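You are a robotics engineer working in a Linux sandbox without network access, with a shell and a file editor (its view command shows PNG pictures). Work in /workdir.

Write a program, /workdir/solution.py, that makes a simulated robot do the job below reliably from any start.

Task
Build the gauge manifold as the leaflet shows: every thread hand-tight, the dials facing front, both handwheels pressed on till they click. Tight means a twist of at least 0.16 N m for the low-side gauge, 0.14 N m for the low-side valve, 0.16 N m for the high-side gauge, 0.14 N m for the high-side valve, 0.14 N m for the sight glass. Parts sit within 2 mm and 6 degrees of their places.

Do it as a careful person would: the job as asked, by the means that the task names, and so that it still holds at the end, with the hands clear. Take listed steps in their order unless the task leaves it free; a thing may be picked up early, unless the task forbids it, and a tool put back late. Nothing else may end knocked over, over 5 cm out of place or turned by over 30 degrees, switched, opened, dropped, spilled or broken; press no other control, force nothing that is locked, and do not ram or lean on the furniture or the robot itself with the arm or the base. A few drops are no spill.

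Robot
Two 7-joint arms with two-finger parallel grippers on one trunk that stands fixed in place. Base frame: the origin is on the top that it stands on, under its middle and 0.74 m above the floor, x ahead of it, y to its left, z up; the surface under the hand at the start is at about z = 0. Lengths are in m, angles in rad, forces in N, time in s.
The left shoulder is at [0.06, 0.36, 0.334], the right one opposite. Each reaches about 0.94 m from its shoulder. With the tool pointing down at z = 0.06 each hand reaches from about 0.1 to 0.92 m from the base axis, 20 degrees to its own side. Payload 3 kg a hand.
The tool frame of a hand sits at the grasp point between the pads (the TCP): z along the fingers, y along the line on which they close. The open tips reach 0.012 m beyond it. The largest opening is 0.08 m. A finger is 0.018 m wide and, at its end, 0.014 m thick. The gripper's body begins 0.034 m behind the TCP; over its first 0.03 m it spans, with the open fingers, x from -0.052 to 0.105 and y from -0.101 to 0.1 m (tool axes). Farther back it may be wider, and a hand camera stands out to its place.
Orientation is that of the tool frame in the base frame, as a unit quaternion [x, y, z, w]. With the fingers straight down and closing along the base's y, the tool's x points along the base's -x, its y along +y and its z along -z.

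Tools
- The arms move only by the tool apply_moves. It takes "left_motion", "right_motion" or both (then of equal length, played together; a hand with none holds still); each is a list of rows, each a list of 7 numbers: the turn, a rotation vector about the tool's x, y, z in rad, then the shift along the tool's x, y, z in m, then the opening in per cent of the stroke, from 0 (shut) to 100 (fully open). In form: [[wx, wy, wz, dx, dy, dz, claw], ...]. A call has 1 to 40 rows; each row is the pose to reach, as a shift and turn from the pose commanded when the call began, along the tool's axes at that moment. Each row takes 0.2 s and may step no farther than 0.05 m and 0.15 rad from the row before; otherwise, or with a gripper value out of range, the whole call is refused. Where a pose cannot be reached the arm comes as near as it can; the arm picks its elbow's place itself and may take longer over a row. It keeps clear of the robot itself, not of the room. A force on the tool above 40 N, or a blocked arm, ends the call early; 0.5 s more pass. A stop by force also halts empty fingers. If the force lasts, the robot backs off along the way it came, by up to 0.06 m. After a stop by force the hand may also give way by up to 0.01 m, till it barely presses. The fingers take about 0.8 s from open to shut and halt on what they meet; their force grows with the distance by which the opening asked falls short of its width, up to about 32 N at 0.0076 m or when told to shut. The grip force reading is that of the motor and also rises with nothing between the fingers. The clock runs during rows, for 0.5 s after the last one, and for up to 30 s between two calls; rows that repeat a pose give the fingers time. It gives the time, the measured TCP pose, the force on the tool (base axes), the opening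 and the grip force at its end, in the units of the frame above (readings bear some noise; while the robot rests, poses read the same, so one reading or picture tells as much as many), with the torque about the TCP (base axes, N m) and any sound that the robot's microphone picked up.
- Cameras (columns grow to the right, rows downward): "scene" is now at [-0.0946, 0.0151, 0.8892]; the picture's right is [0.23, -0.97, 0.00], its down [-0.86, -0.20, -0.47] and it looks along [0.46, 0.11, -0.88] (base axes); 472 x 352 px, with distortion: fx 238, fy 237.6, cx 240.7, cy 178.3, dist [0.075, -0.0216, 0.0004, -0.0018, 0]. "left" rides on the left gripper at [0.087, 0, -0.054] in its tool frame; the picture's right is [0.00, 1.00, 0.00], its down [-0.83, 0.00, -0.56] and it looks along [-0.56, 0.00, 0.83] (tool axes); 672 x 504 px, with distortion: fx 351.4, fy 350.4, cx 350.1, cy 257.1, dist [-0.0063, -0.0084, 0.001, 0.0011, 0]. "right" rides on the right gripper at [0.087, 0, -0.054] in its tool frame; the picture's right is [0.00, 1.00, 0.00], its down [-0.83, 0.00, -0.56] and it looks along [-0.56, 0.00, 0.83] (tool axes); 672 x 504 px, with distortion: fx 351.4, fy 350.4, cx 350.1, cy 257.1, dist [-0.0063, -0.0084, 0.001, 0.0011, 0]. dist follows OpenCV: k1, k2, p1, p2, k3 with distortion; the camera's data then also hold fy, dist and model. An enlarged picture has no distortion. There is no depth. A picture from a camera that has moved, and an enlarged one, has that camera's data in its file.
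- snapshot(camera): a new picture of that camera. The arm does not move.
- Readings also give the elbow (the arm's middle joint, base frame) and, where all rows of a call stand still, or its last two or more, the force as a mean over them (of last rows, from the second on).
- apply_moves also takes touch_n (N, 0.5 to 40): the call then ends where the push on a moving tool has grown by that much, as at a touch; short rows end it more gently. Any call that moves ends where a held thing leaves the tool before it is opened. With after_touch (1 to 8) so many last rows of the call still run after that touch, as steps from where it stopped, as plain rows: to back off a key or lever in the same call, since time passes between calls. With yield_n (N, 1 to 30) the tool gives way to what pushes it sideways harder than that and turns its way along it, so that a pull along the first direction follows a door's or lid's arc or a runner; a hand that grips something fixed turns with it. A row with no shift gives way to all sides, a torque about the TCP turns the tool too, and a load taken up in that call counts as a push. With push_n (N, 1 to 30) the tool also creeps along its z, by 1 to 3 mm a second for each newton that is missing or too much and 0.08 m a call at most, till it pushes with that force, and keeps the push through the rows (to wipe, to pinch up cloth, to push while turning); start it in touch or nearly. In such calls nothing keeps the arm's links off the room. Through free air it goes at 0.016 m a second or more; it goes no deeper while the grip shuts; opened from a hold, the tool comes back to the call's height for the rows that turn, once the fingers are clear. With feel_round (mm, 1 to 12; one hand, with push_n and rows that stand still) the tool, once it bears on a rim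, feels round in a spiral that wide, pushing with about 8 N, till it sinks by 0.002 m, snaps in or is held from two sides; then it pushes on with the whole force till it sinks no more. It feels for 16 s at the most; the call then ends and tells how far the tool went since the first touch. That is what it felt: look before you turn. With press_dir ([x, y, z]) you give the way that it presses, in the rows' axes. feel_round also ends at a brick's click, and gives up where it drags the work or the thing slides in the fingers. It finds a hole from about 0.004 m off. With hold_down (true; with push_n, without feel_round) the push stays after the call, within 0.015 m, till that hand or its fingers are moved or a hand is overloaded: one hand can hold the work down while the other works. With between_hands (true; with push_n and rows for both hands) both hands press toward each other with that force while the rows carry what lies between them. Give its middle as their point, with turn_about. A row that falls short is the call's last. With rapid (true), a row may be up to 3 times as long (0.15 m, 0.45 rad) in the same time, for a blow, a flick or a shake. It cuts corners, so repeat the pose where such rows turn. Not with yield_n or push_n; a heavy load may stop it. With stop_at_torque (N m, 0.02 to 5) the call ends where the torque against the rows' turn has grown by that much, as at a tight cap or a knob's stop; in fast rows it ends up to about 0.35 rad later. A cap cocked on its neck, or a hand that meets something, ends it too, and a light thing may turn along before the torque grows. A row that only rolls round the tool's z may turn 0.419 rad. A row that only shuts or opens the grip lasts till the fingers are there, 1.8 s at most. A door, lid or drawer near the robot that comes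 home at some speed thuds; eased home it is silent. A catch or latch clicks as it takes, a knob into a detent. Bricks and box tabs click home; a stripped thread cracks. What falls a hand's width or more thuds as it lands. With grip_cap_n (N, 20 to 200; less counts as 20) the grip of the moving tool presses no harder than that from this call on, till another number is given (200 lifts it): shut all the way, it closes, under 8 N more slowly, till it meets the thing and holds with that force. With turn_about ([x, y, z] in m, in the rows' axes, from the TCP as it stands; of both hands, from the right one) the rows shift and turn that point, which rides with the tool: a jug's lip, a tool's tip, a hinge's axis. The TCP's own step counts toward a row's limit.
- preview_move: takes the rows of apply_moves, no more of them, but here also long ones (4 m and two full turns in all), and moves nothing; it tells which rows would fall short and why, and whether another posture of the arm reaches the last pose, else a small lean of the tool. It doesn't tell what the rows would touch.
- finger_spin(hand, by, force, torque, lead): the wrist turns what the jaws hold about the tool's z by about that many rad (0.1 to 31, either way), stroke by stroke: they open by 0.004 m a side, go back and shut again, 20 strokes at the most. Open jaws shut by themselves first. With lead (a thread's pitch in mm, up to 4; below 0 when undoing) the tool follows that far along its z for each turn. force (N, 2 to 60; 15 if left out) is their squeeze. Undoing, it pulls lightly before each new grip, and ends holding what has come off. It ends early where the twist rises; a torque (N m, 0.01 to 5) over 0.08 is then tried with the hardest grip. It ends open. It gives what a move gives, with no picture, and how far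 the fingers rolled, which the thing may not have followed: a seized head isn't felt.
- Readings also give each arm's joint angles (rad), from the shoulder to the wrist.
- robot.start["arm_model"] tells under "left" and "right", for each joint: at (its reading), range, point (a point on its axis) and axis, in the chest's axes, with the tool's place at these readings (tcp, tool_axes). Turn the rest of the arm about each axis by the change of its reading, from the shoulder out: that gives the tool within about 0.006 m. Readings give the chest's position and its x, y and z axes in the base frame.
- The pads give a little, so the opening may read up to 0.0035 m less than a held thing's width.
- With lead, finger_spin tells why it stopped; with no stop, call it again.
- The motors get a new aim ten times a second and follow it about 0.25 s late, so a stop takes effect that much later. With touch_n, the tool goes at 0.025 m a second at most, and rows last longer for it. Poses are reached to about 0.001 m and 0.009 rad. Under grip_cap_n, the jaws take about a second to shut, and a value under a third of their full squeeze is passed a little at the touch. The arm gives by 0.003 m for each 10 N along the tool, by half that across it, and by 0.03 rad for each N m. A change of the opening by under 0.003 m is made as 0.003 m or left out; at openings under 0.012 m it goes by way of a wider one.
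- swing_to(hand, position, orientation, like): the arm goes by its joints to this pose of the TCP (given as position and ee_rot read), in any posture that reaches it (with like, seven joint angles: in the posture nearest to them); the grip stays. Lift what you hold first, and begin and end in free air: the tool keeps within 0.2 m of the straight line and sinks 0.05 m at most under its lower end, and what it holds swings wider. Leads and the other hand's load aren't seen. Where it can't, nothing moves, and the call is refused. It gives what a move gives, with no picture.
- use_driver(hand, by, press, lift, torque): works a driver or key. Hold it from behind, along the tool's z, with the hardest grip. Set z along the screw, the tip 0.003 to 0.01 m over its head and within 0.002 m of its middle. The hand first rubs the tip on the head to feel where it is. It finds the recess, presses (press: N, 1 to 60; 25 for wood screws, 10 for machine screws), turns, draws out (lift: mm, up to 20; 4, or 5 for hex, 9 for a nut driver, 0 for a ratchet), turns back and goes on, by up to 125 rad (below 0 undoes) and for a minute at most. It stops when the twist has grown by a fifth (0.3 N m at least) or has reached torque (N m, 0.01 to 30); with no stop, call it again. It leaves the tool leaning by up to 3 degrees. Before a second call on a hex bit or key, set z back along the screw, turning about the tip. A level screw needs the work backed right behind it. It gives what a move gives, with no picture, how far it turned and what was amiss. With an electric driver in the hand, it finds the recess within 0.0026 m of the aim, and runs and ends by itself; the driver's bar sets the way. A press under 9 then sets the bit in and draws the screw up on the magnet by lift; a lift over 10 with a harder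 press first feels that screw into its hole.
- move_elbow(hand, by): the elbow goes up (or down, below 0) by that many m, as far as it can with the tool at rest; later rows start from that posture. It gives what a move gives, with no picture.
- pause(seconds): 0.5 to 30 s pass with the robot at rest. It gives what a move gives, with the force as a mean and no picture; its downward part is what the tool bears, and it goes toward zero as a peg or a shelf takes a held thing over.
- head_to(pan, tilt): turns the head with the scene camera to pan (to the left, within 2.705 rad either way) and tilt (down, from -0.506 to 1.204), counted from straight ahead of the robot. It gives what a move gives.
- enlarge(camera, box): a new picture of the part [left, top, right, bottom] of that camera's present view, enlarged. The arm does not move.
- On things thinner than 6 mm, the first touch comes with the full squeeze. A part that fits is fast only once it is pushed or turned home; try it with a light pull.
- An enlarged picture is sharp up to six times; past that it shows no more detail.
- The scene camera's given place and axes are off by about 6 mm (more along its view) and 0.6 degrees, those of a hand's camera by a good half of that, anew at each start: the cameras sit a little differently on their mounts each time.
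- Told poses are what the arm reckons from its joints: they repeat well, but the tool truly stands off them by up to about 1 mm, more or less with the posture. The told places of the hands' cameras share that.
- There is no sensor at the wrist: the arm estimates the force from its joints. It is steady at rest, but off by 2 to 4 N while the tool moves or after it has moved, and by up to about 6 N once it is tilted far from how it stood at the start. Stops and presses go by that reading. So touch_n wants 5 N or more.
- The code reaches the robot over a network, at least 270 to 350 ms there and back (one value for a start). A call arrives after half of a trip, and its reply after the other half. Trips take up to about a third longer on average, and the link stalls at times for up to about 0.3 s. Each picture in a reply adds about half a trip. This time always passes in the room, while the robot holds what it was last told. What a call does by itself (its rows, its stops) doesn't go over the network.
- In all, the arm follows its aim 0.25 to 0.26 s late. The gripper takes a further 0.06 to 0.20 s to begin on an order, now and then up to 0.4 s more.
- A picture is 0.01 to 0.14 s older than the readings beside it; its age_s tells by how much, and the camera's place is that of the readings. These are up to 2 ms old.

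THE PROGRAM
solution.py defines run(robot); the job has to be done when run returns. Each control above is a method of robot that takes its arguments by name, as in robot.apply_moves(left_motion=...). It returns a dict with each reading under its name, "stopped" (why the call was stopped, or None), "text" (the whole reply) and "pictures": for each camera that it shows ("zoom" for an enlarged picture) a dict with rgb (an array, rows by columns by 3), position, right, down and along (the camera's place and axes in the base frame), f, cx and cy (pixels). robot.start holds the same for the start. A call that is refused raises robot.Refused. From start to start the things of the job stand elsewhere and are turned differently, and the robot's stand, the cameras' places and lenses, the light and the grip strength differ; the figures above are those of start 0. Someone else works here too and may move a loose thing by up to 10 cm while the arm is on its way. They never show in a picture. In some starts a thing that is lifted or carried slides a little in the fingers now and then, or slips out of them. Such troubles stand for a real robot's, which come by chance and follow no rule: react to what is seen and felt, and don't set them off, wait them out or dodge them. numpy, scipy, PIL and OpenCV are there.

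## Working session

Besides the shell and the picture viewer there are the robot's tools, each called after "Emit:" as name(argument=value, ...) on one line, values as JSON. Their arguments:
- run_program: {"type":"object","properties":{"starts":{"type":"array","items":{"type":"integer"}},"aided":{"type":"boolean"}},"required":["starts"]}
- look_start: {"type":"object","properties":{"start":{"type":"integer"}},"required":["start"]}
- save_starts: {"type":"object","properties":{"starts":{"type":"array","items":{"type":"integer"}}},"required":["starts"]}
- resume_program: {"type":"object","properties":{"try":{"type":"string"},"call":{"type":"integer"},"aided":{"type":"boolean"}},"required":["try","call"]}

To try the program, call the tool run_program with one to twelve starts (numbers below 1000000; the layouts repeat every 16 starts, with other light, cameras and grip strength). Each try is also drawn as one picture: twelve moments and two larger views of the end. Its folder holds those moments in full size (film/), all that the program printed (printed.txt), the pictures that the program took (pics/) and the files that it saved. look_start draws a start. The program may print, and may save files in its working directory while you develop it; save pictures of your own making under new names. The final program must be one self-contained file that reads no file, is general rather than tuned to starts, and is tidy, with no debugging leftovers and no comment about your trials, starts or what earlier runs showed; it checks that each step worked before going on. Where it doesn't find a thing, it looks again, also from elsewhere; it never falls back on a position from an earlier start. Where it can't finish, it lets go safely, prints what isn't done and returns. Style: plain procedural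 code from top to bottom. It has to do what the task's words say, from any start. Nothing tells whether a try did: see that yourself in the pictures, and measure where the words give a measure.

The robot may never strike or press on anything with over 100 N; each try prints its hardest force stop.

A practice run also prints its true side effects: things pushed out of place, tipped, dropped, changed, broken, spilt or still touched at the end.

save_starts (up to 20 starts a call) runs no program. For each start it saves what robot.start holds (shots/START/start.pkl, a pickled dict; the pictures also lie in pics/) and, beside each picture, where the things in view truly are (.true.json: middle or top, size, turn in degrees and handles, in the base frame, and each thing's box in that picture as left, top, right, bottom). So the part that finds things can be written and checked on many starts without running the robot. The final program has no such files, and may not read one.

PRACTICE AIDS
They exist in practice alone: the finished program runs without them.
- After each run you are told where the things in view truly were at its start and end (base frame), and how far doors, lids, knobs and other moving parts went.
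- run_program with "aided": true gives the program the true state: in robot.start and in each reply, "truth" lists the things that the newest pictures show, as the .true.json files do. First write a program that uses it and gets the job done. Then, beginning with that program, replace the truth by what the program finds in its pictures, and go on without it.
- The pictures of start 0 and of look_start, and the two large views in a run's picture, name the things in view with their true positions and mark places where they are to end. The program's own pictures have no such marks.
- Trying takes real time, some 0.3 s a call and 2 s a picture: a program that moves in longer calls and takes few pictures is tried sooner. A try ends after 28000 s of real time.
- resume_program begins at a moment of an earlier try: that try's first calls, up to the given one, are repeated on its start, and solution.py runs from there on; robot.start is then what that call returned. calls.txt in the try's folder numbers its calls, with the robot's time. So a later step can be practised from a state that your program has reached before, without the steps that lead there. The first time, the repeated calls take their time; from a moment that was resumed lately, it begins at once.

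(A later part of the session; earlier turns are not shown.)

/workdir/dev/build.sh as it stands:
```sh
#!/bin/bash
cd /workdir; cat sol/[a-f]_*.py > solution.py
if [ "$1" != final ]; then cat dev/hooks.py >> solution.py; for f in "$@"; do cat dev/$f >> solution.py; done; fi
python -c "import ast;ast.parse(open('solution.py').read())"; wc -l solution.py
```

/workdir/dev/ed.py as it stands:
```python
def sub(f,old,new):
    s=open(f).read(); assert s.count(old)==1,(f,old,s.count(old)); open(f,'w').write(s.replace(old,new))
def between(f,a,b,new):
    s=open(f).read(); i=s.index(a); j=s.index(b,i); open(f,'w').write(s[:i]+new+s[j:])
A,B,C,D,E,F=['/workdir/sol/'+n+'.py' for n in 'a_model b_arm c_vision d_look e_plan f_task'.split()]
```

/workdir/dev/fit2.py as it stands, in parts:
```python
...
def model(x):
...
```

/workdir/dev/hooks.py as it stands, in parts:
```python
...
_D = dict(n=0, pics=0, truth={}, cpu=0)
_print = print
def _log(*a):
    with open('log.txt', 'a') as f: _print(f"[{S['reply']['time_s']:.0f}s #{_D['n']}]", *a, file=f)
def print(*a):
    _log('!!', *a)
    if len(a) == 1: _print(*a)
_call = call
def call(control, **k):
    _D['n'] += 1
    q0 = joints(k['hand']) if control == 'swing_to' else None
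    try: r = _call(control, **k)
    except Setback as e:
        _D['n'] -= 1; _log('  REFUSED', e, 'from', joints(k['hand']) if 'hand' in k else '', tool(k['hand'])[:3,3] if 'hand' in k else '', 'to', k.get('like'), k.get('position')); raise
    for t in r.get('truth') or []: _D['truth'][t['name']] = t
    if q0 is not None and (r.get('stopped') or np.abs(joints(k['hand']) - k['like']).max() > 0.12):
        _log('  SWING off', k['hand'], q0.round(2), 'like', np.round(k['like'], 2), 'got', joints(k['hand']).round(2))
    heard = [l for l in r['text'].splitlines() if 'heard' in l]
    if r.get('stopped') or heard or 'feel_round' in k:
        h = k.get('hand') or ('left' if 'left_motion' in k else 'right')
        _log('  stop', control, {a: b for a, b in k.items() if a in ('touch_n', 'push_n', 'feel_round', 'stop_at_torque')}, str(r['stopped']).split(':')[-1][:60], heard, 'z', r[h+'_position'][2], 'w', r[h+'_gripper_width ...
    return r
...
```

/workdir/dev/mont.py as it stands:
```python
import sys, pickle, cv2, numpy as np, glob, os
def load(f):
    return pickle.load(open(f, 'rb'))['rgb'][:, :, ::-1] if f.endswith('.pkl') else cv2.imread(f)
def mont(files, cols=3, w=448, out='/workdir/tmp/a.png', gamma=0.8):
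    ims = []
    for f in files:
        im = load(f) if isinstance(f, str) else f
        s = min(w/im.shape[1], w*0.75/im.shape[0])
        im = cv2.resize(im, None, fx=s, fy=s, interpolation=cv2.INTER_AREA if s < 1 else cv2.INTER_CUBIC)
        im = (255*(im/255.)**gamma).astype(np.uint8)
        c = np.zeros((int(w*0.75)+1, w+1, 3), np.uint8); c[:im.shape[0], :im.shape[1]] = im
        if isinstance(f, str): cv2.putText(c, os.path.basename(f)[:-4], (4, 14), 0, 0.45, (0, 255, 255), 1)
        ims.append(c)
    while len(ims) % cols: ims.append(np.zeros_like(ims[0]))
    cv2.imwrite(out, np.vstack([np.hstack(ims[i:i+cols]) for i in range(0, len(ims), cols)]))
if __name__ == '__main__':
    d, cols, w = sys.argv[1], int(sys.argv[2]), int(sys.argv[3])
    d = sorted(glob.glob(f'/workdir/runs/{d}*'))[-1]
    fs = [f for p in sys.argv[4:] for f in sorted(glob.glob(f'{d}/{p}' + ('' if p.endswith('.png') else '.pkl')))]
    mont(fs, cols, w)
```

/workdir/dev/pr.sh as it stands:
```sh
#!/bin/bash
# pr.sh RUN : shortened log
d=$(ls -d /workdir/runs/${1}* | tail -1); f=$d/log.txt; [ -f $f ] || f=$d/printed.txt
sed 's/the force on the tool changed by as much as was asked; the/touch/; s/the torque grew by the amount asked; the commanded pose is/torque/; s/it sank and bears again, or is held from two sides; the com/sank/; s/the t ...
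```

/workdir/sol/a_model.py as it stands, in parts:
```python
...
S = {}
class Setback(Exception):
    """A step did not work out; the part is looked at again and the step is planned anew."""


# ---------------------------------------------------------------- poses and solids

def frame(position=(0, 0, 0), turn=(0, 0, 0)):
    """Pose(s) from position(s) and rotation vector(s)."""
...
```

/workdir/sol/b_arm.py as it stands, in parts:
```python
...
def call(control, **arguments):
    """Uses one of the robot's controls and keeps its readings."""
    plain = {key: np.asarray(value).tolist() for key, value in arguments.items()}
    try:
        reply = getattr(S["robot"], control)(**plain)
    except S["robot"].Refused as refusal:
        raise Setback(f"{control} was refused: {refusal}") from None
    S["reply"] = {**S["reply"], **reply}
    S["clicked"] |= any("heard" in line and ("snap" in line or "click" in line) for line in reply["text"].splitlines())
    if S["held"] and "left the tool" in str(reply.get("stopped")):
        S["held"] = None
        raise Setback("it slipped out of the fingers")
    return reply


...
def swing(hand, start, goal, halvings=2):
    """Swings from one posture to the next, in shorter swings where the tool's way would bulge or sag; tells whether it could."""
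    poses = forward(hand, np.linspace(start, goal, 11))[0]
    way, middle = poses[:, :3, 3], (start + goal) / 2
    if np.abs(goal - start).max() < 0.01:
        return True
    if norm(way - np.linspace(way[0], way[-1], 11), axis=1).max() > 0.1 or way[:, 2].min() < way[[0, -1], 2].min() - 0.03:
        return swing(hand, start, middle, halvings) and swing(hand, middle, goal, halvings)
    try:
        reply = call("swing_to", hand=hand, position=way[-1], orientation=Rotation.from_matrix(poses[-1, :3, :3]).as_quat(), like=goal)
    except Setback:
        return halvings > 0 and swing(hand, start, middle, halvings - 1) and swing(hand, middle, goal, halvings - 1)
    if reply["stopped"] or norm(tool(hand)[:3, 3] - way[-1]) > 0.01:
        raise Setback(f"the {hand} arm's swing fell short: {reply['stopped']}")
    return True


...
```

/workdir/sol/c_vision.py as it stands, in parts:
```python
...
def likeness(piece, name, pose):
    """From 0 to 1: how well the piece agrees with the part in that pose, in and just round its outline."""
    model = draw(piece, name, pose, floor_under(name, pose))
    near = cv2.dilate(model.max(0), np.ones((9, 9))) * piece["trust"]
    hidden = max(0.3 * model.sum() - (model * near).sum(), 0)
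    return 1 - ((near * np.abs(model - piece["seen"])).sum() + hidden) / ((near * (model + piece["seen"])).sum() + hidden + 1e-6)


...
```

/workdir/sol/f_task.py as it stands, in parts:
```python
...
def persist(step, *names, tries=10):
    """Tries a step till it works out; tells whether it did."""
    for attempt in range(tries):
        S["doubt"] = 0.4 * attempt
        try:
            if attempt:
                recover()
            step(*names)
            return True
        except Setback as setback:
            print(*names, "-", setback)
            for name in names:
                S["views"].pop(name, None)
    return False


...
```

```bash
cd /workdir; dev/pr.sh 029_start24 200 | tail -32; echo; dev/pr.sh 029_start4 200 | sed -n '95,150p'
```

```text
[212s #95] plan low valve right cost 6.5 lean 2/0 across 0.024 open 0.039 gc 0.1 goal [0.1948 0.141 0.011 ]
[232s #102] pick_up low valve p19 scores [0.95 0.94 0.95] w 0.024
[237s #105] glance low valve p20 0.90 at [0.1947 0.1211 0.0507] tilt 92 ERR [-0.3 0.1 -1.3] ttilt 92 tyaw -50.0 yaw -90 moved [-0. 1.3 -0.5]
[240s #106] stop {'touch_n': 6} touch z 0.0182 w 0.024 F [-0.2, -0.4, 0.9]
[249s #112] measure low valve p22 scores [0.95 0.95] at [0.1949 0.1198 0.0117] tilt 90 ERR [-0.1 -0.2 0.7] ttilt 90 tyaw -90.0 yaw -90
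[249s #112] plan low valve left cost 4.1 lean 50/40 across 0.024 open 0.039 gc 0.1 goal [0.3548 0.238 0.04 ]
[270s #122] pick_up low valve p23 scores [0.95 0.95 0.95] w 0.0242
[277s #125] glance low valve p24 0.92 at [0.3543 0.2393 0.1006] tilt 1 ERR [ 0.3 -0.7 0.6] ttilt 0 tyaw -52.0 yaw 120 moved [-0.7 1.6 0. ]
[281s #127] stop {'touch_n': 6} touch z 0.0627 w 0.0238 F [0.6, -0.5, 2.5]
[281s #128] glance low valve p25 0.92 at [0.3544 0.2386 0.06 ] tilt 2 ERR [-0.6 0.6 1. ] ttilt 0 tyaw -50.0 yaw 120 moved [-0.5 0.7 -0.4]
[281s #128] lower_into True depth 0.0070 off [-0.2 0.1]
[284s #131] glance low valve p26 0.94 at [0.3548 0.2381 0.0595] tilt 0 ERR [-0.2 0.1 0.5] ttilt 0 tyaw -50.0 yaw 124 moved [0. 0.1 0.5]
[284s #131] plan_over low valve right sweep 60
[432s #213] stop finger_spin {} tight z 0.0618 w 0.0332 F [-0.9, -0.4, 1.0]
[435s #216] glance low valve p27 0.88 at [0.3545 0.2381 0.0569] tilt 1 ERR [-0.5 0.1 0.9] ttilt 0 tyaw -46.0 yaw -45 moved [-0.3 0.1 0.9]
[435s #216] screw_in low valve turned 2.97
[435s #216] install low valve DONE
[441s #220] measure high valve p29 scores [0.96 0.91] at [0.4156 0.2429 0.0118] tilt 88 ERR [-0.4 -0.1 0.8] ttilt 90 tyaw 13.0 yaw 14
[441s #220] plan high valve None
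[441s #220] plan high valve None
[441s #220] plan high valve None
[441s #220] plan high valve None
[441s #220] plan high valve right cost 5.0 lean 18/20 across 0.024 open 0.039 gc 0.1 goal [ 0.1693 -0.0332 0.011 ]
[468s #224] measure low gauge p31 scores [0.87 0.97] at [0.4095 0.3149 0.0521] tilt 0 ERR [-0.5 -0.1 0.1] ttilt 0 tyaw -90.0 yaw -2
[468s #224] plan low gauge right cost 4.7 lean 10/10 across 0.026 open 0.044 gc 0.0 goal [0.1648 0.12 0. ]
[484s #231] pick_up low gauge p32 scores [0.98 0.84 0.97] w 0.0262
[488s #233] glance low gauge p33 0.98 at [0.1644 0.1197 0.0856] tilt 0 ERR [-0.6 -0.3 -0.4] ttilt 0 tyaw 59.0 yaw 150 moved [-0.2 -0.5 -0.3]
[492s #234] stop {'touch_n': 6} touch z 0.0796 w 0.0262 F [0.0, -2.2, 1.7]
[495s #236] plan high valve None
[495s #236] plan high valve left cost 5.3 lean 28/30 across 0.024 open 0.039 gc 0.1 goal [0.1693 0.0032 0.011 ]
[519s #246] pick_up high valve p34 scores [0.93 0.96 0.9 ] w 0.0242
[521s #246] REFUSED it slipped out of the fingers from [0.361 0.194 0.34 2.435 0.407 0.871 0.593] [0.3492 0.0487 0.1212] to [0.3771 0.1907 0.3205 2.4361 0.4107 0.8713 0.5875] [0.3504 0.0501 0.1213]

[565s #278] pick_up high valve p46 scores [0.88 0.89 0.96] w 0.0244
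[571s #281] glance high valve p47 0.93 at [ 0.3545 -0.1483 0.1008] tilt 0 ERR [ 0.5 -0.3 -0.2] ttilt 1 tyaw -180.0 yaw -0 moved [-0. -0.2 -0.1]
[576s #283] stop {'touch_n': 6} touch z 0.0602 w 0.0244 F [1.4, -0.7, -0.4]
[576s #284] glance high valve p48 0.93 at [ 0.3552 -0.1487 0.0597] tilt 1 ERR [ 0.2 -0.7 0.7] ttilt 0 tyaw 178.0 yaw -0 moved [-0.2 -0.1 -0.2]
[576s #284] lower_into True depth 0.0073 off [ 0.7 -0.7]
[579s #287] glance high valve p49 0.86 at [ 0.3549 -0.1484 0.0612] tilt 1 ERR [-0.1 -0.4 2.2] ttilt 0 tyaw 178.0 yaw -2 moved [ 0.2 -0.4 2.2]
[579s #287] plan_over high valve left sweep 60
[714s #367] stop finger_spin {} tight z 0.0626 w 0.0337 F [1.3, -0.9, 0.0]
[717s #370] glance high valve p50 0.87 at [ 0.3545 -0.148 0.0593] tilt 1 ERR [-0.5 -0. 3.3] ttilt 0 tyaw 166.0 yaw 91 moved [-0.2 -0.1 3.3]
[717s #370] screw_in high valve turned 2.92
[717s #370] install high valve DONE
[723s #374] measure low wheel p52 scores [0.93 0.93] at [0.2003 0.1059 0.0078] tilt 0 ERR [-0.7 -0.1 -0.2] ttilt 0 tyaw -106.0 yaw -6
[723s #374] plan low wheel right cost 1.1 lean 0/0 across 0.037 open 0.052 gc 0.1 goal [0.3546 0.088 0.071 ]
[745s #384] pick_up low wheel p53 scores [0.92 0.93 0.93] w 0.0377
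[746s #386] glance low wheel p54 0.93 at [0.3555 0.0871 0.1194] tilt 1 ERR [ 0.5 -0.9 0.4] ttilt 0 tyaw -116.0 yaw -15 moved [-0.1 -0.8 0.5]
[750s #388] stop {'touch_n': 6} touch z 0.0904 w 0.0377 F [-0.6, -0.9, 0.2]
[753s #389] stop {'push_n': 8, 'feel_round': 4} sank z 0.0831 w 0.0377 F [-1.4, -2.6, 5.6]
[753s #390] glance low wheel p55 0.93 at [0.355 0.0865 0.0769] tilt 4 ERR [-0. -2.5 0.9] ttilt 3 tyaw -116.0 yaw -15 moved [ 0.6 -1.2 0.7]
[753s #390] lower_into True depth 0.0081 off [ 0.6 -2.1]
[757s #393] glance low wheel p56 0.90 at [0.3547 0.0878 0.0763] tilt 0 ERR [-0.3 -0.2 0.3] ttilt 0 tyaw -115.0 yaw -18 moved [ 0.2 -0.2 1.2]
[757s #393] plan_over low wheel right sweep 0
[764s #396] stop {'touch_n': 6} touch ['heard: snap'] z 0.0945 w 0.0 F [-0.3, 0.2, 0.5]
[766s #398] glance low wheel p57 0.89 at [0.3546 0.0878 0.0744] tilt 0 ERR [-0.4 -0.2 0.4] ttilt 0 tyaw -115.0 yaw -3 moved [-0. -0.2 0.3]
[766s #398] install low wheel DONE
[771s #399] SWING off right [ 0.95 0.23 0.04 2.28 -0.02 0.64 -0.82] like [ 0.95 0.01 0.04 2.65 -0.03 0.8 -3.18] got [ 0.82 0.01 0.17 2.65 -0.03 0.8 -3.18]
[773s #402] measure high wheel p59 scores [0.93 0.94] at [ 0.2211 -0.1272 0.0082] tilt 0 ERR [ 0.1 -0.2 0.2] ttilt 0 tyaw -77.0 yaw -6
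[773s #402] plan high wheel left cost 1.0 lean 0/0 across 0.037 open 0.052 gc 0.1 goal [ 0.3547 -0.148 0.071 ]
[796s #412] pick_up high wheel p60 scores [0.92 0.93 0.94] w 0.0376
[798s #414] glance high wheel p61 0.35 at [ 0.3539 -0.1477 0.1185] tilt 1 ERR [-0.1 0.3 0.5] ttilt 0 tyaw 19.0 yaw 90 moved [-0.9 0.4 -0.4]
[798s #414] !! high wheel - it sits badly in the fingers
[798s #414] plan high wheel left cost 0.7 lean 0/0 across 0.0376 open 0.054 gc 0.1 goal [ 0.2247 -0.12 0. ]
[803s #417] glance high wheel p62 0.93 at [ 0.2238 -0.1192 0.0487] tilt 2 ERR [-0.2 -0.2 0.7] ttilt 0 tyaw -11.0 yaw 60 moved [-1.1 0.9 -0. ]
[807s #418] stop {'touch_n': 6} touch z 0.0167 w 0.0376 F [0.2, -0.1, 0.0]
[816s #424] measure high wheel p64 scores [0.91 0.92] at [ 0.2251 -0.1211 0.0083] tilt 0 ERR [ 0.1 -1.1 0.3] ttilt 0 tyaw -11.0 yaw -7
[816s #424] plan high wheel left cost 0.9 lean 0/0 across 0.037 open 0.052 gc 0.1 goal [ 0.3547 -0.148 0.071 ]
[829s #431] pick_up high wheel p65 scores [0.92 0.91 0.92] w 0.0378
[833s #433] glance high wheel p66 0.35 at [ 0.3532 -0.1477 0.1191] tilt 1 ERR [-0.8 -0.7 0.1] ttilt 0 tyaw 116.0 yaw 120 moved [-1.1 0.5 -0.5]
[833s #433] !! high wheel - it sits badly in the fingers
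[833s #433] plan high wheel left cost 1.2 lean 0/0 across 0.0378 open 0.054 gc 0.1 goal [ 0.2247 -0.12 0. ]
[837s #436] glance high wheel p67 0.93 at [ 0.2242 -0.1192 0.0478] tilt 2 ERR [-0.8 -0.2 0.8] ttilt 0 tyaw 86.0 yaw 90 moved [-1.5 1.2 0.2]
[841s #437] stop {'touch_n': 6} touch z 0.0163 w 0.0378 F [0.0, -0.1, -0.3]
[850s #443] measure high wheel p69 scores [0.92 0.91] at [ 0.2252 -0.1209 0.0087] tilt 0 ERR [ 0.2 -0.9 0.7] ttilt 0 tyaw 87.0 yaw -7
[850s #443] plan high wheel left cost 0.9 lean 0/0 across 0.037 open 0.052 gc 0.1 goal [ 0.3547 -0.148 0.071 ]
[864s #450] pick_up high wheel p70 scores [0.92 0.92 0.91] w 0.0376
[868s #453] glance high wheel p71 0.91 at [ 0.3536 -0.148 0.1189] tilt 2 ERR [-0.4 -0. 0.9] ttilt 0 tyaw 63.0 yaw -30 moved [-0.8 0.6 0.4]
[873s #455] stop {'touch_n': 6} touch z 0.0832 w 0.0376 F [-0.9, -2.3, 0.9]
[873s #456] glance high wheel p72 0.87 at [ 0.3539 -0.1471 0.0769] tilt 2 ERR [-1.1 0.9 0.9] ttilt 1 tyaw 63.0 yaw -30 moved [-1. 0.7 0.7]
[873s #456] lower_into True depth 0.0082 off [-1. 1.1]
[876s #459] glance high wheel p73 0.87 at [ 0.3546 -0.148 0.0763] tilt 0 ERR [-0.4 0. 0.3] ttilt 0 tyaw 63.0 yaw -32 moved [-0.1 -0. 1.2]
[876s #459] plan_over high wheel left sweep 0
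[883s #462] stop {'touch_n': 6} touch z 0.0963 w 0.0 F [0.6, -0.7, -0.2]
[887s #463] stop {'push_n': 30} None ['heard: snap'] z 0.095 w 0.0 F [-6.4, 10.4, 29.1]
[889s #465] glance high wheel p74 0.84 at [ 0.3545 -0.148 0.0756] tilt 0 ERR [-0.5 -0. 1.6] ttilt 0 tyaw 63.0 yaw -0 moved [-0.2 -0.1 1.5]
[889s #465] install high wheel DONE
[897s #469] measure low gauge p76 scores [0.97 0.97] at [0.4093 0.1647 0.0514] tilt 0 ERR [-0.7 -0.3 -0.6] ttilt 0 tyaw -90.0 yaw 1
[897s #469] plan low gauge left cost 0.7 lean 10/10 across 0.026 open 0.044 gc 0.0 goal [0.3546 0.022 0.04 ]
```

```bash
cd /workdir; cat dev/off.py | head -60; python dev/mont.py 029_start4 3 500 p061 p066 p071
```

```text
"""offline access to the solution's functions with a saved picture's state"""
import glob, pickle, sys, time
exec(''.join(open(f).read() for f in sorted(glob.glob('/workdir/sol/[a-f]_*.py'))))
sys.path.insert(0,'/workdir/dev')
from mont import mont
np.set_printoptions(precision=4, suppress=True, linewidth=170)
def rd(run): return sorted(glob.glob(f'/workdir/runs/{run}*'))[-1]
def P(run,i,state=True):
    p=pickle.load(open(f'{rd(run)}/p{i:03d}.pkl','rb'))
    if state: S.update({k:v for k,v in p['state'].items() if v is not None}); S['held']=p['state']['held']; S['views']={}
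    p['hues']=hues_in(p)
    return p
def over(p,name=None,pose=None,k=1):
    im=np.ascontiguousarray(p['rgb'][:,:,::-1]).copy()
    for n,q in ([(name,pose)] if name else S['at'].items()):
        for s in placed(q,kind_of(n)['shape']): cv2.polylines(im,[cv2.convexHull(np.int32(project(camera_of(p),p,apply(s[0],s[2]))*8))],True,(0,255,0),k,cv2.LINE_AA,3)
    return im
def pieceim(pc,name,pose):
    m=draw(pc,name,pose,floor_under(name,pose)); out=[]
    for c in (0,1): out.append(np.dstack([1-pc['trust'][c],m[c],pc['seen'][c]]))
    return cv2.resize((np.hstack(out)*255).astype(np.uint8),None,fx=3,fy=3,interpolation=cv2.INTER_NEAREST)
def arms(k=0):
    st=pickle.load(open(f'/workdir/shots/{k}/start.pkl','rb'));S['reply']=st;S['arm']={h:read_arm(h) for h in HANDS}
    S.update(doubt=0,dice=np.random.default_rng(0),parked=set(HANDS),grips={k:make_grips(k) for k in KINDS})
```

View /workdir/tmp/a.png

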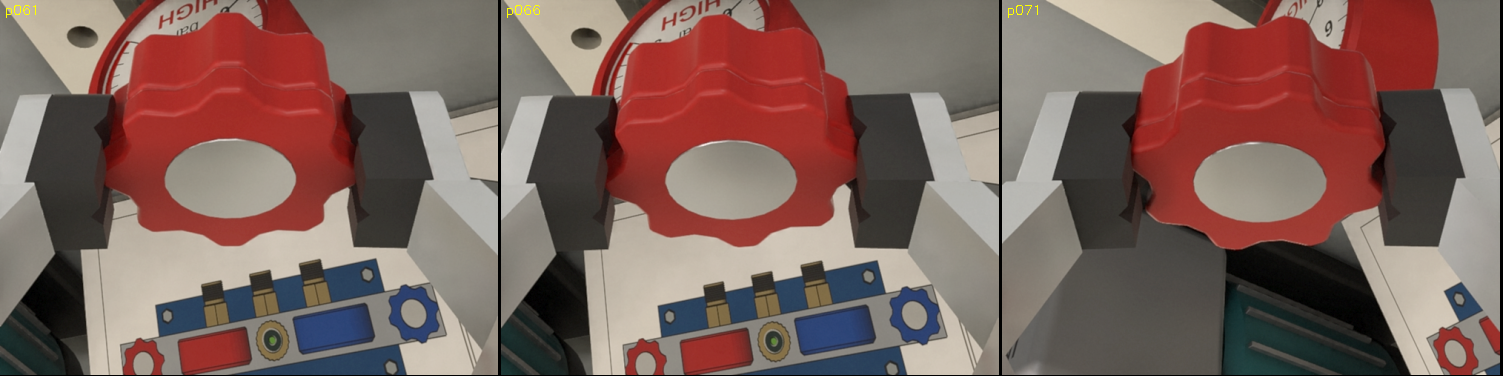

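```bash
cd /workdir; cat > tmp/e.py <<'EOF'
import sys; sys.path.insert(0,'/workdir/dev')
from ed import *
sub(A,'''the step is planned anew."""
''','''the step is planned anew."""


class Refusal(Setback):
    """The robot turned a call down and has not moved."""
''')
sub(B,'raise Setback(f"{control} was refused: {refusal}") from None','raise Refusal(f"{control} was refused: {refusal}") from None')
sub(B,'''    except Setback:
        return halvings''','''    except Refusal:
        return halvings''')
sub(C,'''    near = cv2.dilate(model.max(0), np.ones((9, 9))) * piece["trust"]
''','''    near = cv2.dilate(model.max(0), np.ones((9, 9))) * np.maximum(piece["trust"], 0.4 * model if S["held"] else 0)
''')
sub(F,'''        except Setback as setback:
            print''','''        except (Setback, ValueError, LookupError, cv2.error) as setback:
            print''')
sub('/workdir/dev/hooks.py','''    _log('!!', *a)
''','''    _log('!!', *a)
    if _sys.exc_info()[1] is not None and not isinstance(_sys.exc_info()[1], Setback):
        import traceback; _log('!!!! BUG', traceback.format_exc()); _print('BUG', traceback.format_exc())
''')
sub('/workdir/dev/hooks.py','''    except Setback as e:
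        _D['n'] -= 1;''','''    except Refusal as e:
        _D['n'] -= 1;''')
EOF
python tmp/e.py; dev/build.sh; cat tmp/v7.py; cat dev/sim.sh tmp/r.sh
```

```text
1622 solution.py
exec(open('/workdir/dev/off.py').read())
import re,os
def err(name,pose,t): return f"ERR {((heart_of(name,pose)-t['centre'])*1000).round(1)} tilt {tilt_of(pose):.0f}/{t['tilt']} yaw {yaw_of(pose):.0f}/{t['yaw']}"
for run in sys.argv[1:]:
    d=rd(run); f=d+'/log.txt'
    if not os.path.exists(f): f=d+'/printed.txt'
    for l in open(f):
        m=re.search(r'glance (.*) p(\d+) ([\d.]+) .*tilt (\d+) (ERR \[.*?\])',l)
        if not m: continue
        name,i=m[1],int(m[2]); p=P(run,i); h=S['held']
        if not h or os.environ.get('K','') not in name: continue
        if os.environ.get('I') and i not in eval(os.environ['I']): continue
        photograph=lambda *a,**k:p; T=p['tools'][h['hand']]; tw=0.06 if h['grip']['across']>0.05 else 0.01
        t=time.time(); pose,sc,_=glance(h['hand'],name,T@h['pose'],[0.0015,0.0003,0.002,tw,0.08,tw],T[:3,:3])
        print(run[-2:],i,name,f'{sc:.2f}',err(name,pose,p['truth'][name]),'| was',m[3],m[5],m[4],f'{time.time()-t:.1f}s',flush=True)
#!/bin/bash
cd /workdir; export OMP_NUM_THREADS=1 OPENBLAS_NUM_THREADS=1; python dev/plansim.py "range(8)" $1 > tmp/s1.txt 2>&1 &  python dev/plansim.py "range(8,16)" $1 > tmp/s2.txt 2>&1; wait
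cat tmp/s1.txt tmp/s2.txt | python -c "
import sys,re
for l in sys.stdin: print(re.sub(r'(!![^!]*)\1+',r'\1x',l.rstrip().replace('-side',''))[:330])"
#!/bin/bash
cd /workdir; export OMP_NUM_THREADS=1 OPENBLAS_NUM_THREADS=1
timeout 550 python dev/plansim.py "$1" $3 > tmp/s1.txt 2>&1 &  timeout 550 python dev/plansim.py "$2" $3 > tmp/s2.txt 2>&1; wait; cat tmp/s1.txt tmp/s2.txt | cut -c1-600
```

Emit:
run_program(starts=[24,22,23,28,29,30,31], aided=true)

```text
start 24: the program ran to its end; ended at 1247 s after 547 calls; force stops 0; side effects: none; picture: runs/030_start24/film.png
truly, at the start (base frame, m): sight glass middle [0.366, -0.163, 0.011], turned -138.0 degrees; low-side valve middle [0.34, 0.368, 0.011], turned -178.0 degrees; high-side valve middle [0.416, 0.243, 0.011], turned 13.0 degrees; low-side handwheel middle [0.259, 0.209, 0.008], turned -82.0 degrees; high-side handwheel middle [0.273, 0.037, 0.008], turned 9.0 degrees; low-side gauge middle [0.41, 0.315, 0.052], turned -90.0 degrees; high-side gauge middle [0.43, -0.047, 0.046], turned 94.0 degrees; leaflet middle [0.593, 0.173, 0.133], turned -97.0 degrees; hose chart middle [0.639, -0.5, 0.133], turned -90.0 degrees
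truly, at the end (base frame, m): sight glass middle [0.355, 0.12, 0.048], turned -67.0 degrees; low-side valve middle [0.355, 0.238, 0.056], turned -86.0 degrees; high-side valve middle [0.355, 0.002, 0.056], turned -173.0 degrees; low-side handwheel middle [0.355, 0.238, 0.074], turned -60.0 degrees; high-side handwheel middle [0.355, 0.002, 0.074], turned 127.0 degrees; low-side gauge middle [0.355, 0.172, 0.082], turned -89.0 degrees; high-side gauge middle [0.499, -0.142, 0.045], turned -44.0 degrees
Not done: high-side gauge

start 22: the program ran to its end; ended at 1250 s after 627 calls; force stops 0; side effects: none; picture: runs/030_start22/film.png
truly, at the start (base frame, m): sight glass middle [0.306, 0.044, 0.011], turned -80.0 degrees; low-side valve middle [0.136, 0.131, 0.011], turned 136.0 degrees; high-side valve middle [0.427, 0.061, 0.011], turned -147.0 degrees; low-side handwheel middle [0.255, 0.208, 0.008], turned 102.0 degrees; high-side handwheel middle [0.223, 0.079, 0.008], turned -153.0 degrees; low-side gauge middle [0.404, 0.33, 0.046], turned 104.0 degrees; high-side gauge middle [0.41, -0.025, 0.052], turned -90.0 degrees; leaflet middle [0.598, 0.123, 0.133], turned -88.0 degrees; hose chart middle [0.639, -0.45, 0.133], turned -90.0 degrees
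truly, at the end (base frame, m): sight glass middle [0.355, 0.17, 0.048], turned 96.0 degrees; high-side valve middle [0.355, 0.052, 0.056], turned 65.0 degrees; low-side handwheel middle [0.355, 0.288, 0.074], turned 97.0 degrees; high-side handwheel middle [0.355, 0.052, 0.074], turned -161.0 degrees; low-side gauge middle [0.355, 0.222, 0.082], turned -87.0 degrees; high-side gauge middle [0.355, 0.118, 0.082], turned -89.0 degrees
The gauge manifold is built.

start 23: the program ran to its end; ended at 967 s after 460 calls; force stops 0; side effects: none; picture: runs/030_start23/film.png
truly, at the start (base frame, m): sight glass middle [0.471, 0.068, 0.011], turned 120.0 degrees; low-side valve middle [0.191, 0.088, 0.011], turned -85.0 degrees; high-side valve middle [0.295, -0.068, 0.011], turned 141.0 degrees; low-side handwheel middle [0.213, 0.182, 0.008], turned 93.0 degrees; high-side handwheel middle [0.216, -0.023, 0.008], turned -13.0 degrees; low-side gauge middle [0.406, 0.309, 0.013], turned -118.0 degrees; high-side gauge middle [0.41, -0.125, 0.052], turned -90.0 degrees; leaflet middle [0.615, 0.124, 0.133], turned -88.0 degrees; green coupling middle [0.307, -0.277, 0.008], turned -173.0 degrees; blue coupling middle [0.352, -0.362, 0.008], turned -173.0 degrees; red coupling middle [0.262, -0.342, 0.008], turned -173.0 degrees; yellow coupling middle [0.217, -0.232, 0.008], turned -173.0 degrees; hose chart middle [0.639, -0.55, 0.133], turned -90.0 degrees
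truly, at the end (base frame, m): sight glass middle [0.355, 0.07, 0.048], turned 108.0 degrees; high-side valve middle [0.355, -0.048, 0.056], turned -147.0 degrees; low-side handwheel middle [0.355, 0.188, 0.074], turned 5.0 degrees; high-side handwheel middle [0.355, -0.048, 0.074], turned -64.0 degrees; low-side gauge middle [0.355, 0.122, 0.082], turned -89.0 degrees; high-side gauge middle [0.355, 0.018, 0.082], turned -89.0 degrees
The gauge manifold is built.

start 28: the program ran to its end; ended at 1126 s after 526 calls; force stops 0; side effects: none; picture: runs/030_start28/film.png
truly, at the start (base frame, m): sight glass middle [0.212, -0.149, 0.011], turned -130.0 degrees; low-side valve middle [0.258, 0.204, 0.011], turned -156.0 degrees; high-side valve middle [0.288, 0.077, 0.011], turned -153.0 degrees; low-side handwheel middle [0.204, 0.087, 0.008], turned -69.0 degrees; high-side handwheel middle [0.246, -0.052, 0.008], turned 85.0 degrees; low-side gauge middle [0.425, 0.177, 0.014], turned 98.0 degrees; high-side gauge middle [0.415, -0.051, 0.013], turned -40.0 degrees; blue coupling middle [0.352, -0.362, 0.008], turned -173.0 degrees; green coupling middle [0.307, -0.277, 0.008], turned -173.0 degrees; red coupling middle [0.262, -0.342, 0.008], turned -173.0 degrees; leaflet middle [0.616, 0.007, 0.133], turned -93.0 degrees; yellow coupling middle [0.217, -0.232, 0.008], turned -173.0 degrees; hose chart middle [0.639, -0.55, 0.133], turned -90.0 degrees
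truly, at the end (base frame, m): sight glass middle [0.355, 0.07, 0.048], turned -168.0 degrees; low-side valve middle [0.355, 0.188, 0.056], turned -64.0 degrees; high-side valve middle [0.355, -0.048, 0.056], turned 52.0 degrees; low-side handwheel middle [0.355, 0.188, 0.074], turned -77.0 degrees; high-side handwheel middle [0.355, -0.048, 0.074], turned 82.0 degrees; low-side gauge middle [0.355, 0.122, 0.082], turned -89.0 degrees; high-side gauge middle [0.355, 0.018, 0.082], turned -89.0 degrees
The gauge manifold is built.

start 29: the program ran to its end; ended at 1065 s after 508 calls; force stops 0; side effects: none; picture: runs/030_start29/film.png
truly, at the start (base frame, m): sight glass middle [0.295, -0.268, 0.011], turned -24.0 degrees; low-side valve middle [0.367, 0.046, 0.011], turned 153.0 degrees; high-side valve middle [0.089, -0.036, 0.011], turned 111.0 degrees; low-side handwheel middle [0.15, 0.127, 0.008], turned -100.0 degrees; high-side handwheel middle [0.18, -0.019, 0.008], turned -130.0 degrees; low-side gauge middle [0.36, 0.215, 0.052], turned -90.0 degrees; high-side gauge middle [0.358, -0.111, 0.013], turned -1.0 degrees; leaflet middle [0.55, -0.028, 0.133], turned -89.0 degrees; hose chart middle [0.589, -0.6, 0.133], turned -90.0 degrees; blue coupling middle [0.302, -0.412, 0.008], turned -173.0 degrees; green coupling middle [0.257, -0.327, 0.008], turned -173.0 degrees
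truly, at the end (base frame, m): sight glass middle [0.305, 0.02, 0.048], turned -178.0 degrees; low-side valve middle [0.305, 0.138, 0.056], turned -40.0 degrees; high-side valve middle [0.305, -0.098, 0.056], turned 51.0 degrees; low-side handwheel middle [0.305, 0.138, 0.074], turned 133.0 degrees; high-side handwheel middle [0.305, -0.098, 0.074], turned -62.0 degrees; low-side gauge middle [0.305, 0.072, 0.082], turned -89.0 degrees; high-side gauge middle [0.305, -0.032, 0.082], turned -89.0 degrees
The gauge manifold is built.

start 30: the program ran to its end; ended at 952 s after 462 calls; force stops 0; side effects: none; picture: runs/030_start30/film.png
truly, at the start (base frame, m): sight glass middle [0.243, 0.15, 0.011], turned 179.0 degrees; low-side valve middle [0.355, 0.123, 0.014], turned 4.0 degrees; high-side valve middle [0.232, -0.118, 0.011], turned 144.0 degrees; low-side handwheel middle [0.156, 0.131, 0.008], turned 134.0 degrees; high-side handwheel middle [0.134, -0.014, 0.008], turned -101.0 degrees; low-side gauge middle [0.36, 0.215, 0.052], turned -90.0 degrees; high-side gauge middle [0.38, -0.126, 0.013], turned 111.0 degrees; leaflet middle [0.567, 0.046, 0.133], turned -87.0 degrees; green coupling middle [0.257, -0.328, 0.008], turned -173.0 degrees; blue coupling middle [0.302, -0.413, 0.008], turned -173.0 degrees; red coupling middle [0.212, -0.393, 0.008], turned -173.0 degrees; hose chart middle [0.589, -0.6, 0.133], turned -90.0 degrees; yellow coupling middle [0.167, -0.283, 0.008], turned -173.0 degrees
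truly, at the end (base frame, m): sight glass middle [0.305, 0.02, 0.048], turned 152.0 degrees; high-side valve middle [0.305, -0.098, 0.056], turned -152.0 degrees; low-side handwheel middle [0.305, 0.138, 0.074], turned 134.0 degrees; high-side handwheel middle [0.305, -0.098, 0.074], turned -93.0 degrees; low-side gauge middle [0.305, 0.072, 0.082], turned -89.0 degrees; high-side gauge middle [0.305, -0.032, 0.082], turned -89.0 degrees
The gauge manifold is built.

start 31: the program ran to its end; ended at 947 s after 460 calls; force stops 0; side effects: none; picture: runs/030_start31/film.png
truly, at the start (base frame, m): sight glass middle [0.315, -0.217, 0.011], turned 59.0 degrees; low-side valve middle [0.446, 0.083, 0.011], turned 1.0 degrees; high-side valve middle [0.251, 0.152, 0.011], turned -179.0 degrees; low-side handwheel middle [0.131, 0.122, 0.008], turned -162.0 degrees; high-side handwheel middle [0.209, 0.02, 0.008], turned 59.0 degrees; low-side gauge middle [0.409, 0.381, 0.013], turned 113.0 degrees; high-side gauge middle [0.41, -0.125, 0.052], turned -90.0 degrees; leaflet middle [0.621, 0.113, 0.133], turned -93.0 degrees; blue coupling middle [0.352, -0.362, 0.008], turned -173.0 degrees; hose chart middle [0.639, -0.55, 0.133], turned -90.0 degrees; green coupling middle [0.307, -0.277, 0.008], turned -173.0 degrees; red coupling middle [0.262, -0.342, 0.008], turned -173.0 degrees; yellow coupling middle [0.217, -0.232, 0.008], turned -173.0 degrees
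truly, at the end (base frame, m): sight glass middle [0.355, 0.07, 0.048], turned 127.0 degrees; low-side valve middle [0.355, 0.188, 0.056], turned -40.0 degrees; high-side valve middle [0.355, -0.048, 0.056], turned 54.0 degrees; low-side handwheel middle [0.355, 0.188, 0.074], turned 159.0 degrees; high-side handwheel middle [0.355, -0.048, 0.074], turned 155.0 degrees; low-side gauge middle [0.355, 0.122, 0.082], turned -89.0 degrees; high-side gauge middle [0.355, 0.018, 0.082], turned -89.0 degrees
The gauge manifold is built.
```

```bash
cd /workdir; dev/pr.sh 030_start24 200 | grep -n '' | sed -n '78,105p'; echo ...; dev/pr.sh 030_start24 200 | awk '/low gauge DONE/{f=1} f' | head -70; for k in 22 23 28 29 30 31; do echo == $k; grep '!!\|REFUSED' runs/030_start$k/log.txt | cut -c1-150; done
```

```text
78:[350s #155] lower_into True depth 0.0071 off [-0.2 -0.2]
79:[354s #158] glance low valve p32 0.93 at [0.3549 0.2379 0.0599] tilt 0 ERR [-0.1 -0.1 0.9] ttilt 0 tyaw -91.0 yaw 95 moved [-0. 0. 0.9]
80:[354s #158] plan_over low valve right sweep 60
81:[491s #238] stop finger_spin {} tight z 0.0613 w 0.0332 F [0.1, -0.3, 1.2]
82:[494s #241] glance low valve p33 0.88 at [0.3547 0.2378 0.0563] tilt 1 ERR [-0.3 -0.2 0.3] ttilt 0 tyaw -86.0 yaw -26 moved [-0.2 -0. 0.3]
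83:[494s #241] screw_in low valve turned 3.01
84:[494s #241] install low valve DONE
85:[499s #245] measure high valve p35 scores [0.95 0.91] at [0.4159 0.2429 0.0117] tilt 87 ERR [-0.1 -0.1 0.7] ttilt 90 tyaw 13.0 yaw 13
86:[499s #245] plan high valve None
87:[499s #245] plan high valve None
88:[499s #245] plan high valve None
89:[499s #245] plan high valve None
90:[499s #245] plan high valve right cost 5.1 lean 7/10 across 0.024 open 0.039 gc 0.1 goal [0.1767 0.1094 0.011 ]
91:[524s #249] measure low gauge p37 scores [0.87 0.97] at [0.4096 0.3149 0.052 ] tilt 0 ERR [-0.4 -0.1 -0. ] ttilt 0 tyaw -90.0 yaw -2
92:[524s #249] plan low gauge right cost 4.7 lean 10/10 across 0.026 open 0.044 gc 0.0 goal [0.1649 0.1199 0. ]
93:[540s #256] pick_up low gauge p38 scores [0.98 0.85 0.97] w 0.0262
94:[544s #258] glance low gauge p39 0.98 at [0.1647 0.1201 0.0852] tilt 0 ERR [-0.3 -0.9 0.2] ttilt 0 tyaw 60.0 yaw 150 moved [-0.2 -0.4 -1.3]
95:[548s #259] stop {'touch_n': 6} touch z 0.0807 w 0.026 F [-0.3, -0.9, 2.1]
96:[550s #261] plan high valve None
97:[550s #261] plan high valve left cost 5.3 lean 27/30 across 0.024 open 0.039 gc 0.1 goal [0.1693 0.0031 0.011 ]
98:[575s #271] pick_up high valve p40 scores [0.94 0.96 0.9 ] w 0.024
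99:[579s #274] glance high valve p41 0.94 at [ 0.1806 -0.0142 0.0495] tilt 90 ERR [ 0.6 -0.2 0.5] ttilt 93 tyaw 3.0 yaw -60 moved [ 0.1 0.6 -1.6]
100:[582s #275] stop {'touch_n': 6} touch z 0.0278 w 0.024 F [1.0, -0.1, 0.2]
101:[593s #281] measure high valve p43 scores [0.95 0.93] at [ 0.1778 -0.0138 0.0114] tilt 90 ERR [ 0.8 -0.8 0.4] ttilt 90 tyaw -60.0 yaw -59
102:[593s #281] plan high valve left cost 2.9 lean 20/70 across 0.024 open 0.039 gc 0.1 goal [0.3548 0.0019 0.04 ]
103:[606s #288] pick_up high valve p44 scores [0.93 0.95 0.92] w 0.0242
104:[612s #291] glance high valve p45 0.88 at [0.3568 0.0019 0.1001] tilt 1 ERR [ 0.8 -0.1 -0.9] ttilt 0 tyaw -150.0 yaw 30 moved [ 1.6 0.8 -0.8]
105:[616s #293] stop {'touch_n': 6} touch z 0.0588 w 0.0242 F [-1.2, -0.7, 3.2]
...
[979s #477] install low gauge DONE
[982s #478] SWING off right [ 1.22 0.06 -0.05 2.44 -0.46 0.43 1.04] like [ 0.76 -0.05 0.01 2.56 0. 0.63 0.77] got [ 0.98 -0.05 -0.21 2.56 -0.02 0.63 0.79]
[989s #481] measure high gauge p77 scores [0.98 0.89] at [ 0.4302 -0.0467 0.0458] tilt 0 ERR [ 0.2 0.3 -0.2] ttilt 0 tyaw 94.0 yaw -176
[989s #481] plan high gauge right cost 0.3 lean 0/0 across 0.026 open 0.044 gc 0.0 goal [ 0.4098 -0.0752 0.01 ]
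[1005s #489] !! high gauge - it slipped out of the fingers
[1010s #498] take_stock p79
 high gauge at [ 0.5054 -0.1491 0.0251] tilt 64 ERR [ 6.4 -7.1 -19.9] ttilt 171 tyaw -44.0 yaw -136
[1024s #503] measure high gauge p81 scores [0.94 0.85] at [ 0.4992 -0.1425 0.0465] tilt 170 ERR [ 0.2 -0.5 1.5] ttilt 171 tyaw -44.0 yaw -132
[1024s #503] plan high gauge None
[1024s #503] plan high gauge None
[1024s #503] plan high gauge None
[1024s #503] !! high gauge - no grip was found for the high gauge
[1048s #507] measure high gauge p83 scores [0.92 0.83] at [ 0.4989 -0.1432 0.0477] tilt 170 ERR [-0.1 -1.2 2.7] ttilt 171 tyaw -44.0 yaw -114
[1048s #507] plan high gauge None
[1048s #507] plan high gauge None
[1048s #507] plan high gauge None
[1048s #507] !! high gauge - no grip was found for the high gauge
[1071s #511] measure high gauge p85 scores [0.93 0.88] at [ 0.5047 -0.1478 0.0208] tilt 49 ERR [ 5.7 -5.8 -24.2] ttilt 171 tyaw -44.0 yaw -140
[1071s #511] plan high gauge None
[1071s #511] plan high gauge None
[1071s #511] plan high gauge None
[1071s #511] !! high gauge - no grip was found for the high gauge
[1095s #516] measure high gauge p87 scores [0.86 0.94] at [ 0.4991 -0.1427 0.0468] tilt 171 ERR [ 0.1 -0.7 1.8] ttilt 171 tyaw -44.0 yaw -132
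[1095s #516] plan high gauge None
[1095s #516] plan high gauge None
[1095s #516] plan high gauge None
[1095s #516] !! high gauge - no grip was found for the high gauge
[1118s #520] measure high gauge p89 scores [0.92 0.86] at [ 0.4988 -0.1426 0.0476] tilt 171 ERR [-0.2 -0.6 2.6] ttilt 171 tyaw -44.0 yaw -114
[1118s #520] plan high gauge None
[1118s #520] plan high gauge None
[1118s #520] plan high gauge None
[1118s #520] !! high gauge - no grip was found for the high gauge
[1151s #528] measure high gauge p91 scores [0.9 0.85] at [ 0.4995 -0.1416 0.0489] tilt 170 ERR [0.5 0.4 3.9] ttilt 171 tyaw -44.0 yaw -122
[1151s #528] plan high gauge None
[1151s #528] plan high gauge None
[1151s #528] plan high gauge None
[1151s #528] !! high gauge - no grip was found for the high gauge
[1172s #533] measure high gauge p93 scores [0.86 0.88] at [ 0.4992 -0.1415 0.048 ] tilt 170 ERR [0.2 0.5 3. ] ttilt 171 tyaw -44.0 yaw -117
[1172s #533] plan high gauge None
[1172s #533] plan high gauge None
[1172s #533] plan high gauge None
[1172s #533] !! high gauge - no grip was found for the high gauge
[1195s #537] measure high gauge p95 scores [0.9 0.86] at [ 0.4996 -0.1417 0.0482] tilt 170 ERR [0.6 0.3 3.2] ttilt 171 tyaw -44.0 yaw -122
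[1195s #537] plan high gauge None
[1195s #537] plan high gauge None
[1195s #537] plan high gauge None
[1195s #537] !! high gauge - no grip was found for the high gauge
[1226s #543] measure high gauge p97 scores [0.9 0.85] at [ 0.4996 -0.1416 0.0486] tilt 170 ERR [0.6 0.4 3.6] ttilt 171 tyaw -44.0 yaw -122
[1226s #543] plan high gauge None
[1226s #543] plan high gauge None
[1226s #543] plan high gauge None
[1226s #543] !! high gauge - no grip was found for the high gauge
[1247s #545] !! Not done: high gauge
== 22
[88s #37] !! sight glass - the fingers did not close on it as they should
[262s #119] !! low-side valve - it slipped out of the fingers
[536s #268] !! high-side valve - it slipped out of the fingers
[917s #474] !! low-side gauge - it has shifted too far in the fingers
[1249s #627] !! The gauge manifold is built.
== 23
[967s #460] !! The gauge manifold is built.
== 28
[227s #99] !! low-side valve - it is no longer where it was
[763s #364] !! high-side gauge - no grip was found for the high-side gauge
[942s #437] !! high-side gauge - it slipped out of the fingers
[1126s #526] !! The gauge manifold is built.
== 29
[222s #97] !! low-side valve - it could not be lifted
[1065s #508] !! The gauge manifold is built.
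== 30
[952s #462] !! The gauge manifold is built.
== 31
[946s #460] !! The gauge manifold is built.
```

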